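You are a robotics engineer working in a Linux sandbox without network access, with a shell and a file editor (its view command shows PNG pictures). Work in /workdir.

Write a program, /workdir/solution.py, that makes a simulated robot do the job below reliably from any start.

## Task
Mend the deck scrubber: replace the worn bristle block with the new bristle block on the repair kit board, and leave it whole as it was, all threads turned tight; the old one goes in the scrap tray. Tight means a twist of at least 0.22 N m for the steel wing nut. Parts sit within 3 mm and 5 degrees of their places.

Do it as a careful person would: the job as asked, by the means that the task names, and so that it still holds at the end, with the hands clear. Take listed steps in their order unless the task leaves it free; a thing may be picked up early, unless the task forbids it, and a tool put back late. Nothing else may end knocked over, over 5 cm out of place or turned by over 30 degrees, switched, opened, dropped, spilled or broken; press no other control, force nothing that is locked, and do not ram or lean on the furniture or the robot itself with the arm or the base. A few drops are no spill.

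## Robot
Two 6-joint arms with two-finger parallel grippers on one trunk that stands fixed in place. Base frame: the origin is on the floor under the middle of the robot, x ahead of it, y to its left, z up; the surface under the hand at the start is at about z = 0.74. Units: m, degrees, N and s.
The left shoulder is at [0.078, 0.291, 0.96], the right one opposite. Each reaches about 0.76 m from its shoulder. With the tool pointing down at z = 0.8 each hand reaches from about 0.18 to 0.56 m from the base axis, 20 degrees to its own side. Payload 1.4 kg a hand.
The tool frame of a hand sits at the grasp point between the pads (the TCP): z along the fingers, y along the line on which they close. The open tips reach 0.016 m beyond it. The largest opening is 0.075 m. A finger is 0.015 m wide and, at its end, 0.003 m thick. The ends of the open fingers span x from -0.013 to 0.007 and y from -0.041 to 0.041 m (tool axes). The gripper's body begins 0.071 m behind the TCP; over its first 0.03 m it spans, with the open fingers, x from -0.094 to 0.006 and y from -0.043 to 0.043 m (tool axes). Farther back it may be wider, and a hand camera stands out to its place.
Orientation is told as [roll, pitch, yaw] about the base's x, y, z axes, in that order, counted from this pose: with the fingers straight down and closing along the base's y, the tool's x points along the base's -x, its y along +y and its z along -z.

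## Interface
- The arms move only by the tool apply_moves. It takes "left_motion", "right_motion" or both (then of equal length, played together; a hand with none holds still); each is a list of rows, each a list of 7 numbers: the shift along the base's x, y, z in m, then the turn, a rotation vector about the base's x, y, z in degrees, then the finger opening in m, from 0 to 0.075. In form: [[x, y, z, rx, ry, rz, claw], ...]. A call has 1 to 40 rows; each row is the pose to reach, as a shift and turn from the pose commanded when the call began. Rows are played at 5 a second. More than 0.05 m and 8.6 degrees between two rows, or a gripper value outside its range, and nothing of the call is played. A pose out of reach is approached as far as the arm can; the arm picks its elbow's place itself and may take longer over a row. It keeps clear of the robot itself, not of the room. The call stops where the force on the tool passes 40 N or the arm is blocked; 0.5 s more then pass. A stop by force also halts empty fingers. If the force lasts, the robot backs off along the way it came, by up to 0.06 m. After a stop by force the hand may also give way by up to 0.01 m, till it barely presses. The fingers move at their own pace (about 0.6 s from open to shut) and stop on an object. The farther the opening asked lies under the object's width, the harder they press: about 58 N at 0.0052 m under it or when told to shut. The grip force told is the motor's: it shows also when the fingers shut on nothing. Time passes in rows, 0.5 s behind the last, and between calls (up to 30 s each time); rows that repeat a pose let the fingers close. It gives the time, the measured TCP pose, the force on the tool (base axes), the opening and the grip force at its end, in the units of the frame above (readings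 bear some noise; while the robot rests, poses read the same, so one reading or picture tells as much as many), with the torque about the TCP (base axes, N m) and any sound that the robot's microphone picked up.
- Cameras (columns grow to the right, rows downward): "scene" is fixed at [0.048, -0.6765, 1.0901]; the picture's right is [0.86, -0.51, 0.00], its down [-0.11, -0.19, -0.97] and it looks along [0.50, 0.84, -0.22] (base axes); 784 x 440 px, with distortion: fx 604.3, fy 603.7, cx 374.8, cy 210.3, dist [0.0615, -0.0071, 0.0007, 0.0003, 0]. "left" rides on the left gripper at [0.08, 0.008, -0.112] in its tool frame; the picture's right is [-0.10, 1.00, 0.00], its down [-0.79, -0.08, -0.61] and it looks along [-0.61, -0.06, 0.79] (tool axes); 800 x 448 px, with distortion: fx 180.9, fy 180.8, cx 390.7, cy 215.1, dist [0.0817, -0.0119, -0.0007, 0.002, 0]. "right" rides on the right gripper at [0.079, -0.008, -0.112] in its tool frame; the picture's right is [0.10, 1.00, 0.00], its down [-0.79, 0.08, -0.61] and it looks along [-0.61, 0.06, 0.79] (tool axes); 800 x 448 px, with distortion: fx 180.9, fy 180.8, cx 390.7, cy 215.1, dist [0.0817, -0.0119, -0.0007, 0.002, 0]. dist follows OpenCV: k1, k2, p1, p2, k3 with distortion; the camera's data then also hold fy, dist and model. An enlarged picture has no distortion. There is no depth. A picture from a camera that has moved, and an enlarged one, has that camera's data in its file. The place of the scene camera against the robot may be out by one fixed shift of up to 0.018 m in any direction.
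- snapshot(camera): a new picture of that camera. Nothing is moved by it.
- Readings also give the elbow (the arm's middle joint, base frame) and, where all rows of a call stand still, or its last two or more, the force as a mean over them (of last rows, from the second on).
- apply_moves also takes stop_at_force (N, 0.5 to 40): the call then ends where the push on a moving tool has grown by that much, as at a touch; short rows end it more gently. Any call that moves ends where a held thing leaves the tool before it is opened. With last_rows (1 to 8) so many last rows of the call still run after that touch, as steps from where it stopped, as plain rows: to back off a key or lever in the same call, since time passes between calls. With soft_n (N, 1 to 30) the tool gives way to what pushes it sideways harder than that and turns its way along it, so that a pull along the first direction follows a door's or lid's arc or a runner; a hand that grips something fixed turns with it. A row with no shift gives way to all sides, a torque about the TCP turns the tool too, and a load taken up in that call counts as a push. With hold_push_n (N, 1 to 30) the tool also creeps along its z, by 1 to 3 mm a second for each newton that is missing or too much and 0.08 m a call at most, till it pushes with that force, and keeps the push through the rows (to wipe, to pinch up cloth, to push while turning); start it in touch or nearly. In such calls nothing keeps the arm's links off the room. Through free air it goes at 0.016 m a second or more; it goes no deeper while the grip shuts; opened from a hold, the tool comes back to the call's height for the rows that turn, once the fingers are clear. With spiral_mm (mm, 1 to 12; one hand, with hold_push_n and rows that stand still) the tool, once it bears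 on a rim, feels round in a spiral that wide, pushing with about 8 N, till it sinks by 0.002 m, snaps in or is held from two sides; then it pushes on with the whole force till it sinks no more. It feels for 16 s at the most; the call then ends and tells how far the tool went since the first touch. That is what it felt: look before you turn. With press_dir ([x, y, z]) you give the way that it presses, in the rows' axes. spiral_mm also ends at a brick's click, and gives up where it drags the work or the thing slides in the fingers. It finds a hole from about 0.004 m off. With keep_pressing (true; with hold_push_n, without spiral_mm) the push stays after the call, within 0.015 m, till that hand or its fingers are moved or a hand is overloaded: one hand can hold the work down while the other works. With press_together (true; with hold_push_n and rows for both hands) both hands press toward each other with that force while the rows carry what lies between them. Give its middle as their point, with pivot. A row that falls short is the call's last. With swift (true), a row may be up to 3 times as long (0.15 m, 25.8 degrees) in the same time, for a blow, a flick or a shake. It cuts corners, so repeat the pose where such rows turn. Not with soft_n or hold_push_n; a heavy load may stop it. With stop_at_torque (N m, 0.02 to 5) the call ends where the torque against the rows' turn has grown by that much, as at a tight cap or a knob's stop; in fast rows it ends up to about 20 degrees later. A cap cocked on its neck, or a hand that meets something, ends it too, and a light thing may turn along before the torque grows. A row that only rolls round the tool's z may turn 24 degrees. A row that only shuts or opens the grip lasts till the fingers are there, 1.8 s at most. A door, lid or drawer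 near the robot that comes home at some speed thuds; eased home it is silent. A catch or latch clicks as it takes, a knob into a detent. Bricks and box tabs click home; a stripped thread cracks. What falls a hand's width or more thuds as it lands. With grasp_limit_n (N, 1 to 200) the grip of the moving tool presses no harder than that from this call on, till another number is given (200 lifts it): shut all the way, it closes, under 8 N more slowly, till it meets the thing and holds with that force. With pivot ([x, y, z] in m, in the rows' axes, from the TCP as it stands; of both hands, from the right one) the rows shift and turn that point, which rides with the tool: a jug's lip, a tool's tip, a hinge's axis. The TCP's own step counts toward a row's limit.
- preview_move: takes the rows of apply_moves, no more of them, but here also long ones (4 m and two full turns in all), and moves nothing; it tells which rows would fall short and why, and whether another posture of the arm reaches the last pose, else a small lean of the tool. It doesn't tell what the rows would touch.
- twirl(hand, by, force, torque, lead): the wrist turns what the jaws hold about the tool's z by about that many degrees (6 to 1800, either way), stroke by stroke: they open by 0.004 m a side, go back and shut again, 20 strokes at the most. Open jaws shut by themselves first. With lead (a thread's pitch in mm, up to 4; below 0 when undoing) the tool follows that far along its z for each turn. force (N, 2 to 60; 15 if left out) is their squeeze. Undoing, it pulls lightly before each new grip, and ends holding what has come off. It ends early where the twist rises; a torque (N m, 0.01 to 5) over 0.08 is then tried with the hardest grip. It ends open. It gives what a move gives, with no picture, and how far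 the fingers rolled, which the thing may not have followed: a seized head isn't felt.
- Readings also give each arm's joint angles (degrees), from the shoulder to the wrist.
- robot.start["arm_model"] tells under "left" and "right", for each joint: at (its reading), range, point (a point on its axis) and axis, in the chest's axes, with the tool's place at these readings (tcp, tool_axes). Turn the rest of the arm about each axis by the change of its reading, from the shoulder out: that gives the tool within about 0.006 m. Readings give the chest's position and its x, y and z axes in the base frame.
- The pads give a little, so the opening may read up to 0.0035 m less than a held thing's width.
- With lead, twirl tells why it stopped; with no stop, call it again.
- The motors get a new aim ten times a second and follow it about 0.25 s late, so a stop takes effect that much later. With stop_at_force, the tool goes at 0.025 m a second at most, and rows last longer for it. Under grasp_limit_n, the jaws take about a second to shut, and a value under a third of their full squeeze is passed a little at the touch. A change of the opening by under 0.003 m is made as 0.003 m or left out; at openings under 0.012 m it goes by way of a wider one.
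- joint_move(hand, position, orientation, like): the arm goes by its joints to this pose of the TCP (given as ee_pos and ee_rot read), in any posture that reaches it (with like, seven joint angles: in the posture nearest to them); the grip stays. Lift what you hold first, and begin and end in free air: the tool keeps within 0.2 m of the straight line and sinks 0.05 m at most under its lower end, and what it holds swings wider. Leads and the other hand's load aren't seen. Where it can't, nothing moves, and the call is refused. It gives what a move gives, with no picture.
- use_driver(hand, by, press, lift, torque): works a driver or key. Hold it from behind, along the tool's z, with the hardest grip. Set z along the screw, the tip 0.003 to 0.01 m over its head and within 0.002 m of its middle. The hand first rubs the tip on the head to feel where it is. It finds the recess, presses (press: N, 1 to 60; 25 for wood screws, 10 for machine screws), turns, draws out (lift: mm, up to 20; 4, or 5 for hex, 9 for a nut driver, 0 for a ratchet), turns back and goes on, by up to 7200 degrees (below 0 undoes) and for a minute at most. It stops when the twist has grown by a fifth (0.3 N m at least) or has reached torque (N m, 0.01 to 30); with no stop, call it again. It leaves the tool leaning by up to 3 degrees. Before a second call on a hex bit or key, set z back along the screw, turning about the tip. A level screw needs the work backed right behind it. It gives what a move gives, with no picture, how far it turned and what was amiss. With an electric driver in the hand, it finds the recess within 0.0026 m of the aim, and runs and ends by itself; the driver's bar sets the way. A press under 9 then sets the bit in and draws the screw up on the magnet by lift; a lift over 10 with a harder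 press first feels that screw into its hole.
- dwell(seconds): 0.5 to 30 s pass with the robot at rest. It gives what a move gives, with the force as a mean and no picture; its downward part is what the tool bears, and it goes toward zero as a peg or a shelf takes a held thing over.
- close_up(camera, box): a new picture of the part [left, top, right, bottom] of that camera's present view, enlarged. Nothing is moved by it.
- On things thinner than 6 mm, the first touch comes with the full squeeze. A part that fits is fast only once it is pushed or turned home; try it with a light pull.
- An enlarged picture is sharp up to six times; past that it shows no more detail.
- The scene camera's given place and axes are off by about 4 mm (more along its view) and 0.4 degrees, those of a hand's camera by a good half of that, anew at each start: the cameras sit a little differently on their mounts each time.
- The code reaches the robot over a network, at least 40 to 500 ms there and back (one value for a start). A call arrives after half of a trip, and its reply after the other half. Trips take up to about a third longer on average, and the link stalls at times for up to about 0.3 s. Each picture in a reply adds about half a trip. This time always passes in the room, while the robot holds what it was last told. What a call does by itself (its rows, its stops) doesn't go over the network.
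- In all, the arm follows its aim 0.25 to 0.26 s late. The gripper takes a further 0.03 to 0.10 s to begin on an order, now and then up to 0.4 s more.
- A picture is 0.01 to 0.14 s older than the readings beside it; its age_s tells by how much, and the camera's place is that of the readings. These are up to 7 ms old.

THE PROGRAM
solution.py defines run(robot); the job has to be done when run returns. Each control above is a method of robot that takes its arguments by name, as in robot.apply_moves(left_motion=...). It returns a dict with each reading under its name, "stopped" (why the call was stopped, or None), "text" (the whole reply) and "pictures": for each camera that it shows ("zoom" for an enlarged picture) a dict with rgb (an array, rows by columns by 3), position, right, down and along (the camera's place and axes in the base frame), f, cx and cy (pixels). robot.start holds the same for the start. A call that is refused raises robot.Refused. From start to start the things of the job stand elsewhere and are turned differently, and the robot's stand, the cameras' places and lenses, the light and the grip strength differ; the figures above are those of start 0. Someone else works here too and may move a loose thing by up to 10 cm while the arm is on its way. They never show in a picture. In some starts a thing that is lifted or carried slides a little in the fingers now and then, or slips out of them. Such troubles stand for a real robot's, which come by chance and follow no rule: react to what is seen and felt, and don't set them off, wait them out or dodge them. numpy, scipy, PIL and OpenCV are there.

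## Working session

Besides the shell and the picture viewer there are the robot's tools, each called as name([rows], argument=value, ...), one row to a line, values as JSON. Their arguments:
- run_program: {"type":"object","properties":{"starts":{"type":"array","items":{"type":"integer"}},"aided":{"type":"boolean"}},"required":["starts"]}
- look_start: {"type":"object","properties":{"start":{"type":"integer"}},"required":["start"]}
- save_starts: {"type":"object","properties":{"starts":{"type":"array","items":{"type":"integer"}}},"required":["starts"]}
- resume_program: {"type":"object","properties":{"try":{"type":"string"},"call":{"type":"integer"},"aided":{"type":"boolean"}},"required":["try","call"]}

Start 0 reads:
time: 0.0
left_ee_pos: [0.2983, 0.1498, 0.968]
left_ee_rot: [-0.4, 0.1, -0.2]
left_ft_force: [-0.3, 0.0, -1.0]
left_moment: [-0.01, 0.0, -0.02]
left_gripper_width: 0.0749
left_finger_force: 0.1
left_joint angles: [27.9, 10.3, 0.0, 96.0, 73.5, 89.6, 27.7]
left_elbow: [0.1201, 0.268, 1.22]
right_ee_pos: [0.3096, -0.1246, 0.968]
right_ee_rot: [0.4, -0.1, 0.3]
right_ft_force: [-0.4, -0.1, 0.3]
right_moment: [0.02, 0.03, -0.02]
right_gripper_width: 0.0749
right_finger_force: 0.2
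right_joint angles: [30.7, 15.2, 0.0, 90.1, 74.5, 89.7, 30.4]
right_elbow: [0.1368, -0.2541, 1.2151]
chest position: [0.0001, -0.0001, 0.96]
chest axes: [[1.0, 0.0, 0.0], [0.0, 1.0, 0.0], [0.0, 0.0, 1.0]]
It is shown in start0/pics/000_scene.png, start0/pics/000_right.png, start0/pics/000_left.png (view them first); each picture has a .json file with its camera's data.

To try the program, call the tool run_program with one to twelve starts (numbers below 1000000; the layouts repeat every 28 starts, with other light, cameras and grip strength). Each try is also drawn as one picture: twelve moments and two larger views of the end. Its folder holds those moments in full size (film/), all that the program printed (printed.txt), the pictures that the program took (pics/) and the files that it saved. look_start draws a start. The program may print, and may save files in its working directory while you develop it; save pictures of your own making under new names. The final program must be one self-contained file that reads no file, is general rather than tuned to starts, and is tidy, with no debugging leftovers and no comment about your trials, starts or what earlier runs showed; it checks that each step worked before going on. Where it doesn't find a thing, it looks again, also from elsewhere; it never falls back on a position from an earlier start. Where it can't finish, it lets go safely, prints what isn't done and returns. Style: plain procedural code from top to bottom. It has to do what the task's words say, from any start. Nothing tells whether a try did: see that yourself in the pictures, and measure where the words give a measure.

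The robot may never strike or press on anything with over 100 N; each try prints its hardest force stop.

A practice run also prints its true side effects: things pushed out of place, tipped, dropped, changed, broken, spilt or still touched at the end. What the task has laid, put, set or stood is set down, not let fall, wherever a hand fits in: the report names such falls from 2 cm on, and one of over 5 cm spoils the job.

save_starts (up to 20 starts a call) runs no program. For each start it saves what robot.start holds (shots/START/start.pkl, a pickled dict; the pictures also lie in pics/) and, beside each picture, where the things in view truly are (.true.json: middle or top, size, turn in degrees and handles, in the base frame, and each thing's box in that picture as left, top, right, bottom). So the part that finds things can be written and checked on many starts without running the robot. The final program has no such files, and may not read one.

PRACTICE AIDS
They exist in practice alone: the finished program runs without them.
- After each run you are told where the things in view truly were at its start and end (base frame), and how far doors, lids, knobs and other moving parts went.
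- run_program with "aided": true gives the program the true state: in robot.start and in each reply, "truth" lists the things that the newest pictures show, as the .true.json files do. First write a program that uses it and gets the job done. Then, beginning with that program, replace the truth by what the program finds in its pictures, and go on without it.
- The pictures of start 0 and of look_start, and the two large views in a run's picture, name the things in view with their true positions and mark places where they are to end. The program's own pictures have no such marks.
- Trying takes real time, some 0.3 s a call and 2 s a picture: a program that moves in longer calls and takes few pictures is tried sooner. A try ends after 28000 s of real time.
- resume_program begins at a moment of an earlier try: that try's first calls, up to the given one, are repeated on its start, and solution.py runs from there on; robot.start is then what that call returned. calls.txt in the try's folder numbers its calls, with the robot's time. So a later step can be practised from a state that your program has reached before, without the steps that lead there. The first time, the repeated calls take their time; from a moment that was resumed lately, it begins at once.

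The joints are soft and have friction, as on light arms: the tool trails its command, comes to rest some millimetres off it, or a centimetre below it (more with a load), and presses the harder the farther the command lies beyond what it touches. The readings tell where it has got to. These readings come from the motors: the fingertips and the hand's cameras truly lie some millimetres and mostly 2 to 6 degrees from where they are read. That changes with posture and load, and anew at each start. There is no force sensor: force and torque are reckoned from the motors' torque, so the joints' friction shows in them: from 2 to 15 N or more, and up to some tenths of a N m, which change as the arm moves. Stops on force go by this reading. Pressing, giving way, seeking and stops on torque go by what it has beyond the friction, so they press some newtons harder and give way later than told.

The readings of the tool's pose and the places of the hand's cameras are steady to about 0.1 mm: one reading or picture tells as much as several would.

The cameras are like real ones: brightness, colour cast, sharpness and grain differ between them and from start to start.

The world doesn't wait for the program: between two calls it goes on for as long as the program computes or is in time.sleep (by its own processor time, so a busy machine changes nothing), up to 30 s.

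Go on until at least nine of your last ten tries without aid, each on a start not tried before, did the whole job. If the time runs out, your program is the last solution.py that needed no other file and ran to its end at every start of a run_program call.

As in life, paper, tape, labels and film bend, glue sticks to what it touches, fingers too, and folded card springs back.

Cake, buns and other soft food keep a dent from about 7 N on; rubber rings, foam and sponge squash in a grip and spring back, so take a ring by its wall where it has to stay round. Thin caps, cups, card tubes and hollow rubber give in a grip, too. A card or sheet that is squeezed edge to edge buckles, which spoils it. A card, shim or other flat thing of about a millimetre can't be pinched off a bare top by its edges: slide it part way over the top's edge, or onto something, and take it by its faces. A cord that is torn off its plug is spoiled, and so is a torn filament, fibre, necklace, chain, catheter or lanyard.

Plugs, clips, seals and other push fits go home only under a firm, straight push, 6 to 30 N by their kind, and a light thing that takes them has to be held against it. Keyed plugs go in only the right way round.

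```bash
cd /workdir; ls -laR . | head -50; cat start0/pics/*.json
```

```text
.:
total 16
drwxr-xr-x  4 agent agent 4096 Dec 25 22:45 .
drwxr-xr-x 22 root  root  4096 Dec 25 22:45 ..
drwxr-xr-x  2 agent agent 4096 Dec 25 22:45 pics
drwxr-xr-x  3 agent agent 4096 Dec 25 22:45 start0

./pics:
total 8
drwxr-xr-x 2 agent agent 4096 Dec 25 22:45 .
drwxr-xr-x 4 agent agent 4096 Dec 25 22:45 ..

./start0:
total 12
drwxr-xr-x 3 agent agent 4096 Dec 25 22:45 .
drwxr-xr-x 4 agent agent 4096 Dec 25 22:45 ..
drwxr-xr-x 2 agent agent 4096 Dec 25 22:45 pics

./start0/pics:
total 1332
drwxr-xr-x 2 agent agent   4096 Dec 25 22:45 .
drwxr-xr-x 3 agent agent   4096 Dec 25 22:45 ..
-rw-r--r-- 1 agent agent    276 Jan  1  1970 000_left.json
-rw-r--r-- 1 agent agent 408304 Jan  1  1970 000_left.png
-rw-r--r-- 1 agent agent    273 Jan  1  1970 000_right.json
-rw-r--r-- 1 agent agent 470991 Jan  1  1970 000_right.png
-rw-r--r-- 1 agent agent    276 Jan  1  1970 000_scene.json
-rw-r--r-- 1 agent agent 460024 Jan  1  1970 000_scene.png
{"position": [0.2185, 0.1581, 1.081], "right": [0.1024, 0.9947, -0.0058], "down": [0.7879, -0.0775, 0.611], "along": [0.6074, -0.0671, -0.7917], "f": 180.9, "cx": 390.7, "cy": 215.1, "fy": 180.8, "dist": [0.0817, -0.0119, -0.0007, 0.002, 0], "model": "radial", "age_s": 0.036}{"position": [0.2314, -0.134, 1.0792], "right": [-0.1025, 0.9947, 0.0073], "down": [0.7864, 0.0765, 0.613], "along": [0.6092, 0.0686, -0.79], "f": 180.9, "cx": 390.7, "cy": 215.1, "fy": 180.8, "dist": [0.0817, -0.0119, -0.0007, 0.002, 0], "model": "radial", "age_s": 0.047}{"position": [0.048, -0.6765, 1.0901], "right": [0.8594, -0.5113, 0.0], "down": [-0.1139, -0.1915, -0.9749], "along": [0.4984, 0.8378, -0.2228], "f": 604.3, "cx": 374.8, "cy": 210.3, "fy": 603.7, "dist": [0.0615, -0.0071, 0.0007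, 0.0003, 0], "model": "radial", "age_s": 0.098}
```

View /workdir/start0/pics/000_scene.png

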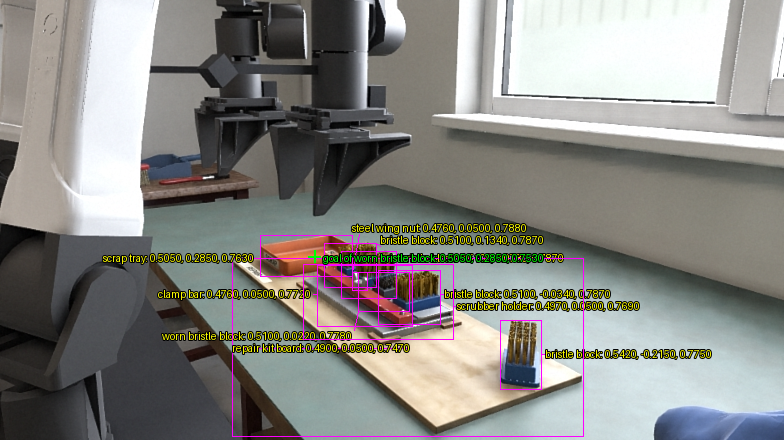

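View /workdir/start0/pics/000_right.png

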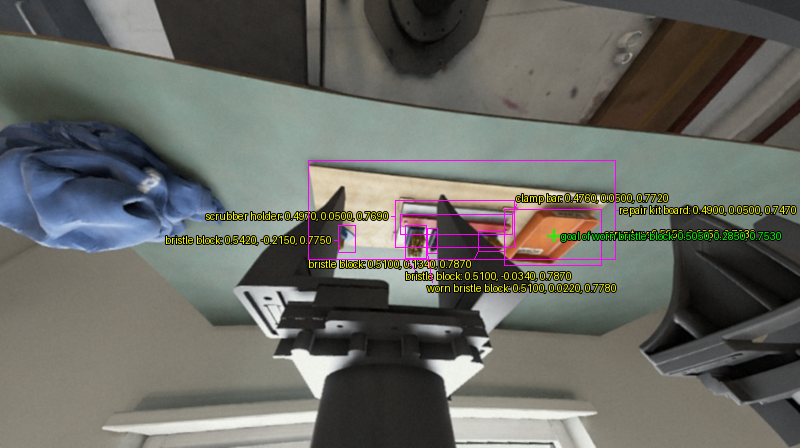

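View /workdir/start0/pics/000_left.png

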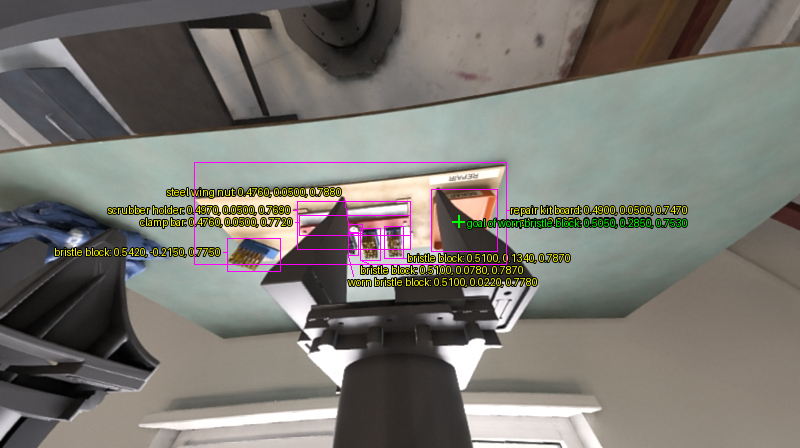

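save_starts(starts=[0,1,2,3,4,5,6,7,8,9,10,11,12,13])

```text
shots/0: start.pkl, pics/000_scene.true.json, pics/000_right.true.json, pics/000_left.true.json
shots/1: start.pkl, pics/000_scene.true.json, pics/000_right.true.json, pics/000_left.true.json
shots/2: start.pkl, pics/000_scene.true.json, pics/000_right.true.json, pics/000_left.true.json
shots/3: start.pkl, pics/000_scene.true.json, pics/000_right.true.json, pics/000_left.true.json
shots/4: start.pkl, pics/000_scene.true.json, pics/000_right.true.json, pics/000_left.true.json
shots/5: start.pkl, pics/000_scene.true.json, pics/000_right.true.json, pics/000_left.true.json
shots/6: start.pkl, pics/000_scene.true.json, pics/000_right.true.json, pics/000_left.true.json
shots/7: start.pkl, pics/000_scene.true.json, pics/000_right.true.json, pics/000_left.true.json
shots/8: start.pkl, pics/000_scene.true.json, pics/000_right.true.json, pics/000_left.true.json
shots/9: start.pkl, pics/000_scene.true.json, pics/000_right.true.json, pics/000_left.true.json
shots/10: start.pkl, pics/000_scene.true.json, pics/000_right.true.json, pics/000_left.true.json
shots/11: start.pkl, pics/000_scene.true.json, pics/000_right.true.json, pics/000_left.true.json
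shots/12: start.pkl, pics/000_scene.true.json, pics/000_right.true.json, pics/000_left.true.json
shots/13: start.pkl, pics/000_scene.true.json, pics/000_right.true.json, pics/000_left.true.json
```

look_start(start=1)

```text
time: 0.0
left_ee_pos: [0.325, 0.2265, 0.9677]
left_ee_rot: [0.3, -0.3, -0.2]
left_ft_force: [-0.2, -0.1, 0.5]
left_moment: [0.0, 0.0, 0.01]
left_gripper_width: 0.075
left_finger_force: 0.0
left_joint angles: [13.6, 9.8, 0.0, 96.7, 73.3, 90.4, 13.4]
left_elbow: [0.1232, 0.2849, 1.22]
right_ee_pos: [0.2788, -0.4357, 0.9979]
right_ee_rot: [-0.6, 0.0, -0.2]
right_ft_force: [0.2, -0.8, 0.1]
right_moment: [-0.02, -0.03, 0.02]
right_gripper_width: 0.075
right_finger_force: 0.1
right_joint angles: [-27.1, 5.0, 0.0, 95.3, 79.4, 90.5, -26.8]
right_elbow: [0.098, -0.319, 1.223]
chest position: [-0.0001, -0.0, 0.9599]
chest axes: [[1.0, 0.0, 0.0], [0.0, 1.0, 0.0], [0.0, 0.0, 1.0]]
pictures: runs/002_start1/pics/000_scene.png, runs/002_start1/pics/000_right.png, runs/002_start1/pics/000_left.png
```

```bash
cd /workdir; ls -R shots/0; cat shots/0/pics/000_scene.true.json; echo; python3 -c "
import pickle
d=pickle.load(open('shots/0/start.pkl','rb'))
for k,v in d.items():
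    if k=='pictures':
        for c,p in v.items(): print(c,{a:(b if a!='rgb' else b.shape) for a,b in p.items()})
    else: print(k,repr(v))
"; nproc; free -g; python3 -V; pip list 2>/dev/null
```

```text
shots/0:
pics
start.pkl

shots/0/pics:
000_left.json
000_left.png
000_left.true.json
000_right.json
000_right.png
000_right.true.json
000_scene.json
000_scene.png
000_scene.true.json
{"time_s": 0.0, "things": [{"name": "bristle block", "centre": [0.51, 0.134, 0.787], "size": [0.043, 0.08, 0.053], "yaw": -90.0, "tilt": 0, "foot_top_z": [0.761, 0.814], "box": [324, 243, 376, 287]}, {"name": "bristle block", "centre": [0.51, 0.078, 0.787], "size": [0.043, 0.08, 0.053], "yaw": -90.0, "tilt": 0, "foot_top_z": [0.761, 0.814], "box": [341, 251, 396, 298]}, {"name": "bristle block", "centre": [0.542, -0.215, 0.775], "size": [0.043, 0.08, 0.053], "yaw": 134.0, "tilt": 0, "foot_top_z": [0.749, 0.802], "box": [500, 320, 541, 389]}, {"name": "bristle block", "centre": [0.51, -0.034, 0.787], "size": [0.043, 0.08, 0.053], "yaw": -90.0, "tilt": 0, "foot_top_z": [0.761, 0.814], "box": [378, 270, 440, 324]}, {"name": "clamp bar", "centre": [0.476, 0.05, 0.772], "size": [0.244, 0.022, 0.011], "yaw": -90.0, "tilt": 0, "foot_top_z": [0.766, 0.778], "box": [317, 265, 412, 326]}, {"name": "steel wing nut", "centre": [0.476, 0.05, 0.788], "size": [0.04, 0.017, 0.021], "yaw": -90.0, "tilt": 0, "foot_top_z": [0.777, 0.798], "box": [352, 272, 367, 290]}, {"name": "worn bristle block", "centre": [0.51, 0.022, 0.778], "size": [0.043, 0.08, 0.035], "yaw": -90.0, "tilt": 0, "foot_top_z": [0.761, 0.796], "box": [358, 272, 409, 311]}, {"name": "scrap", "top": [0.505, 0.285, 0.753], "size": [0.114, 0.144], "yaw": -90.0}, {"name": "scrubber holder", "centre": [0.497, 0.05, 0.769], "size": [0.244, 0.115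, 0.04], "yaw": -90.0, "tilt": 0, "foot_top_z": [0.749, 0.789], "box": [303, 264, 453, 339]}, {"name": "repair kit board", "centre": [0.49, 0.05, 0.747], "size": [0.62, 0.21, 0.015], "yaw": -90.0, "tilt": 0, "foot_top_z": [0.74, 0.755], "box": [232, 258, 583, 436]}, {"name": "scrap tray", "centre": [0.505, 0.285, 0.763], "size": [0.12, 0.15, 0.028], "yaw": -90.0, "tilt": 0, "foot_top_z": [0.749, 0.777], "box": [260, 235, 352, 276]}]}
stopped None
text 'time: 0.0\nleft_ee_pos: [0.2983, 0.1498, 0.968]\nleft_ee_rot: [-0.4, 0.1, -0.2]\nleft_ft_force: [-0.3, 0.0, -1.0]\nleft_moment: [-0.01, 0.0, -0.02]\nleft_gripper_width: 0.0749\nleft_finger_force: 0.1\nleft_joint angles: [27.9, 10.3, 0.0, 96.0, 73.5, 89.6, 27.7]\nleft_elbow: [0.1201, 0.268, 1.22]\nright_ee_pos: [0.3096, -0.1246, 0.968]\nright_ee_rot: [0.4, -0.1, 0.3]\nright_ft_force: [-0.4, -0.1, 0.3]\nright_moment: [0.02, 0.03, -0.02]\nright_gripper_width: 0.0749\nright_finger_force: 0.2\nright_joint angles: [30.7, 15.2, 0.0, 90.1, 74.5, 89.7, 30.4]\nright_elbow: [0.1368, -0.2541, 1.2151]\nchest position: [0.0001, -0.0001, 0.96]\nchest axes: [[1.0, 0.0, 0.0], [0.0, 1.0, 0.0], [0.0, 0.0, 1.0]]'
time 0.0
left_ee_pos [0.2983, 0.1498, 0.968]
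left_ee_rot [-0.4, 0.1, -0.2]
left_ft_force [-0.3, 0.0, -1.0]
left_moment [-0.01, 0.0, -0.02]
left_gripper_width 0.0749
left_finger_force 0.1
left_joint angles [27.9, 10.3, 0.0, 96.0, 73.5, 89.6, 27.7]
left_elbow [0.1201, 0.268, 1.22]
right_ee_pos [0.3096, -0.1246, 0.968]
right_ee_rot [0.4, -0.1, 0.3]
right_ft_force [-0.4, -0.1, 0.3]
right_moment [0.02, 0.03, -0.02]
right_gripper_width 0.0749
right_finger_force 0.2
right_joint angles [30.7, 15.2, 0.0, 90.1, 74.5, 89.7, 30.4]
right_elbow [0.1368, -0.2541, 1.2151]
chest position [0.0001, -0.0001, 0.96]
chest axes [[1.0, 0.0, 0.0], [0.0, 1.0, 0.0], [0.0, 0.0, 1.0]]
scene {'position': array([ 0.048 , -0.6765,  1.0901]), 'right': array([ 0.8594, -0.5113,  0.    ]), 'down': array([-0.1139, -0.1915, -0.9749]), 'along': array([ 0.4984,  0.8378, -0.2228]), 'f': 604.3, 'cx': 374.8, 'cy': 210.3, 'fy': 603.7, 'dist': array([ 0.0615, -0.0071,  0.0007,  0.0003,  0.    ]), 'model': 'radial', 'age_s': 0.098, 'rgb': (440, 784, 3)}
right {'position': array([ 0.2314, -0.134 ,  1.0792]), 'right': array([-0.1025,  0.9947,  0.0073]), 'down': array([0.7864, 0.0765, 0.613 ]), 'along': array([ 0.6092,  0.0686, -0.79  ]), 'f': 180.9, 'cx': 390.7, 'cy': 215.1, 'fy': 180.8, 'dist': array([ 0.0817, -0.0119, -0.0007,  0.002 ,  0.    ]), 'model': 'radial', 'age_s': 0.047, 'rgb': (448, 800, 3)}
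left {'position': array([0.2185, 0.1581, 1.081 ]), 'right': array([ 0.1024,  0.9947, -0.0058]), 'down': array([ 0.7879, -0.0775,  0.611 ]), 'along': array([ 0.6074, -0.0671, -0.7917]), 'f': 180.9, 'cx': 390.7, 'cy': 215.1, 'fy': 180.8, 'dist': array([ 0.0817, -0.0119, -0.0007,  0.002 ,  0.    ]), 'model': 'radial', 'age_s': 0.036, 'rgb': (448, 800, 3)}
arm_model {'left': {'at': [27.9, 10.34, 0.0, 96.03, 73.54, 89.64, 27.65], 'range': [[-148.0, 173.0], [-88.0, 118.0], [0.0, 0.0], [2.0, 175.0], [-88.0, 88.0], [2.0, 178.0], [-118.0, 118.0]], 'point': [[0.06, 0.3, -0.0409], [0.0777, 0.2906, 0.0], [0.0777, 0.2906, 0.0], [0.1195, 0.2685, 0.2597], [0.3422, 0.1506, 0.2482], [0.3773, 0.1321, 0.1743], [0.3423, 0.1503, 0.1389]], 'axis': [[0.0, 0.0, -1.0], [0.4679, 0.8838, 0.0], [0.0, 0.0, 0.0], [0.4679, 0.8838, 0.0], [0.4679, 0.8838, 0.0], [0.8838, -0.4679, 0.0015], [0.0016, 0.0063, 1.0]], 'slides': [False, False, False, False, False, False, False], 'tcp': [0.2981, 0.1497, 0.008], 'tool_axes': [[-1.0, 0.0042, 0.0016], [0.0042, 1.0, -0.0063], [-0.0016, -0.0063, -1.0]]}, 'right': {'at': [30.74, 15.17, 0.0, 90.09, 74.48, 89.68, 30.41], 'range': [[-148.0, 173.0], [-88.0, 118.0], [0.0, 0.0], [2.0, 175.0], [-88.0, 88.0], [2.0, 178.0], [-118.0, 118.0]], 'point': [[0.06, -0.3, -0.0409], [0.0772, -0.2898, 0.0], [0.0772, -0.2898, 0.0], [0.1366, -0.2544, 0.2548], [0.3533, -0.1256, 0.2482], [0.3875, -0.1052, 0.1743], [0.3536, -0.1252, 0.1389]], 'axis': [[0.0, 0.0, 1.0], [-0.5111, 0.8595, 0.0], [0.0, 0.0, 0.0], [-0.5111, 0.8595, 0.0], [-0.5111, 0.8595, 0.0], [-0.8595, -0.5111, -0.0044], [0.001, 0.007, -1.0]], 'slides': [False, False, False, False, False, False, False], 'tcp': [0.3097, -0.1245, 0.0078], 'tool_axes': [[-1.0, -0.0057, -0.001], [-0.0057, 1.0, 0.007], [0.001, 0.007, -1.0]]}}
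2
               total        used        free      shared  buff/cache   available
Mem:               3           0           3           0           0           3
Swap:              0           0           0
Python 3.13.15
```

View /workdir/runs/002_start1/pics/000_scene.png

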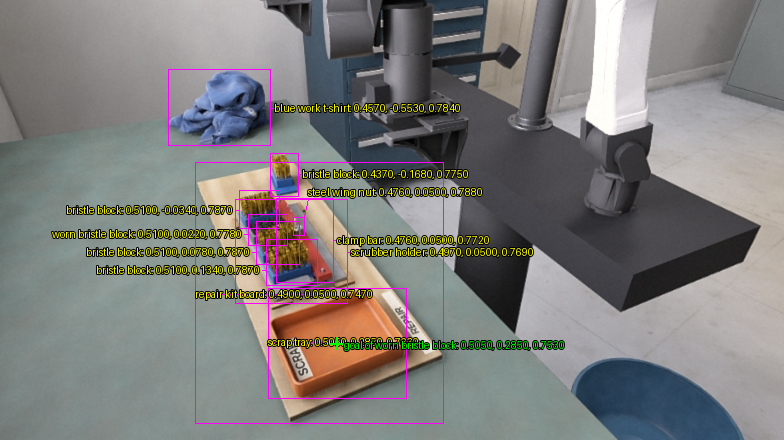

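save_starts(starts=[14,15,16,17,18,19,20,21,22,23,24,25,26,27])

```text
shots/14: start.pkl, pics/000_scene.true.json, pics/000_right.true.json, pics/000_left.true.json
shots/15: start.pkl, pics/000_scene.true.json, pics/000_right.true.json, pics/000_left.true.json
shots/16: start.pkl, pics/000_scene.true.json, pics/000_right.true.json, pics/000_left.true.json
shots/17: start.pkl, pics/000_scene.true.json, pics/000_right.true.json, pics/000_left.true.json
shots/18: start.pkl, pics/000_scene.true.json, pics/000_right.true.json, pics/000_left.true.json
shots/19: start.pkl, pics/000_scene.true.json, pics/000_right.true.json, pics/000_left.true.json
shots/20: start.pkl, pics/000_scene.true.json, pics/000_right.true.json, pics/000_left.true.json
shots/21: start.pkl, pics/000_scene.true.json, pics/000_right.true.json, pics/000_left.true.json
shots/22: start.pkl, pics/000_scene.true.json, pics/000_right.true.json, pics/000_left.true.json
shots/23: start.pkl, pics/000_scene.true.json, pics/000_right.true.json, pics/000_left.true.json
shots/24: start.pkl, pics/000_scene.true.json, pics/000_right.true.json, pics/000_left.true.json
shots/25: start.pkl, pics/000_scene.true.json, pics/000_right.true.json, pics/000_left.true.json
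shots/26: start.pkl, pics/000_scene.true.json, pics/000_right.true.json, pics/000_left.true.json
shots/27: start.pkl, pics/000_scene.true.json, pics/000_right.true.json, pics/000_left.true.json
```

```bash
cd /workdir; cat > tab.py <<'E'
import json,pickle,sys
for s in range(28):
    T={}
    for c in ['scene','left','right']:
        for t in json.load(open(f'shots/{s}/pics/000_{c}.true.json'))['things']:
            T[(t['name'],tuple(t.get('centre',t.get('top'))))]=t
    d=pickle.load(open(f'shots/{s}/start.pkl','rb'))
    p=d['pictures']['scene']
    print('==',s,'cam',p['position'],p['f'],p['rgb'].shape,'L',d['left_ee_pos'],'R',d['right_ee_pos'],'chest',d['chest position'],d['pictures']['left']['f'],d['pictures']['left']['rgb'].shape)
    for k,t in sorted(T.items()):
        print('   ',k,t['size'],t['yaw'],t.get('foot_top_z'))
E
python3 tab.py | head -200
```

```text
== 0 cam [ 0.048  -0.6765  1.0901] 604.3 (440, 784, 3) L [0.2983, 0.1498, 0.968] R [0.3096, -0.1246, 0.968] chest [0.0001, -0.0001, 0.96] 180.9 (448, 800, 3)
    ('bristle block', (0.51, -0.034, 0.787)) [0.043, 0.08, 0.053] -90.0 [0.761, 0.814]
    ('bristle block', (0.51, 0.078, 0.787)) [0.043, 0.08, 0.053] -90.0 [0.761, 0.814]
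    ('bristle block', (0.51, 0.134, 0.787)) [0.043, 0.08, 0.053] -90.0 [0.761, 0.814]
    ('bristle block', (0.542, -0.215, 0.775)) [0.043, 0.08, 0.053] 134.0 [0.749, 0.802]
    ('clamp bar', (0.476, 0.05, 0.772)) [0.244, 0.022, 0.011] -90.0 [0.766, 0.778]
    ('repair kit board', (0.49, 0.05, 0.747)) [0.62, 0.21, 0.015] -90.0 [0.74, 0.755]
    ('scrap', (0.505, 0.285, 0.753)) [0.114, 0.144] -90.0 None
    ('scrap tray', (0.505, 0.285, 0.763)) [0.12, 0.15, 0.028] -90.0 [0.749, 0.777]
    ('scrubber holder', (0.497, 0.05, 0.769)) [0.244, 0.115, 0.04] -90.0 [0.749, 0.789]
    ('steel wing nut', (0.476, 0.05, 0.788)) [0.04, 0.017, 0.021] -90.0 [0.777, 0.798]
    ('worn bristle block', (0.51, 0.022, 0.778)) [0.043, 0.08, 0.035] -90.0 [0.761, 0.796]
== 1 cam [0.6719 0.7352 1.2706] 503.1 (440, 784, 3) L [0.325, 0.2265, 0.9677] R [0.2788, -0.4357, 0.9979] chest [-0.0001, -0.0, 0.9599] 180.9 (448, 800, 3)Traceback (most recent call last):
  File "/workdir/tab.py", line 11, in <module>
    print('   ',k,t['size'],t['yaw'],t.get('foot_top_z'))
                  ~^^^^^^^^
KeyError: 'size'
```

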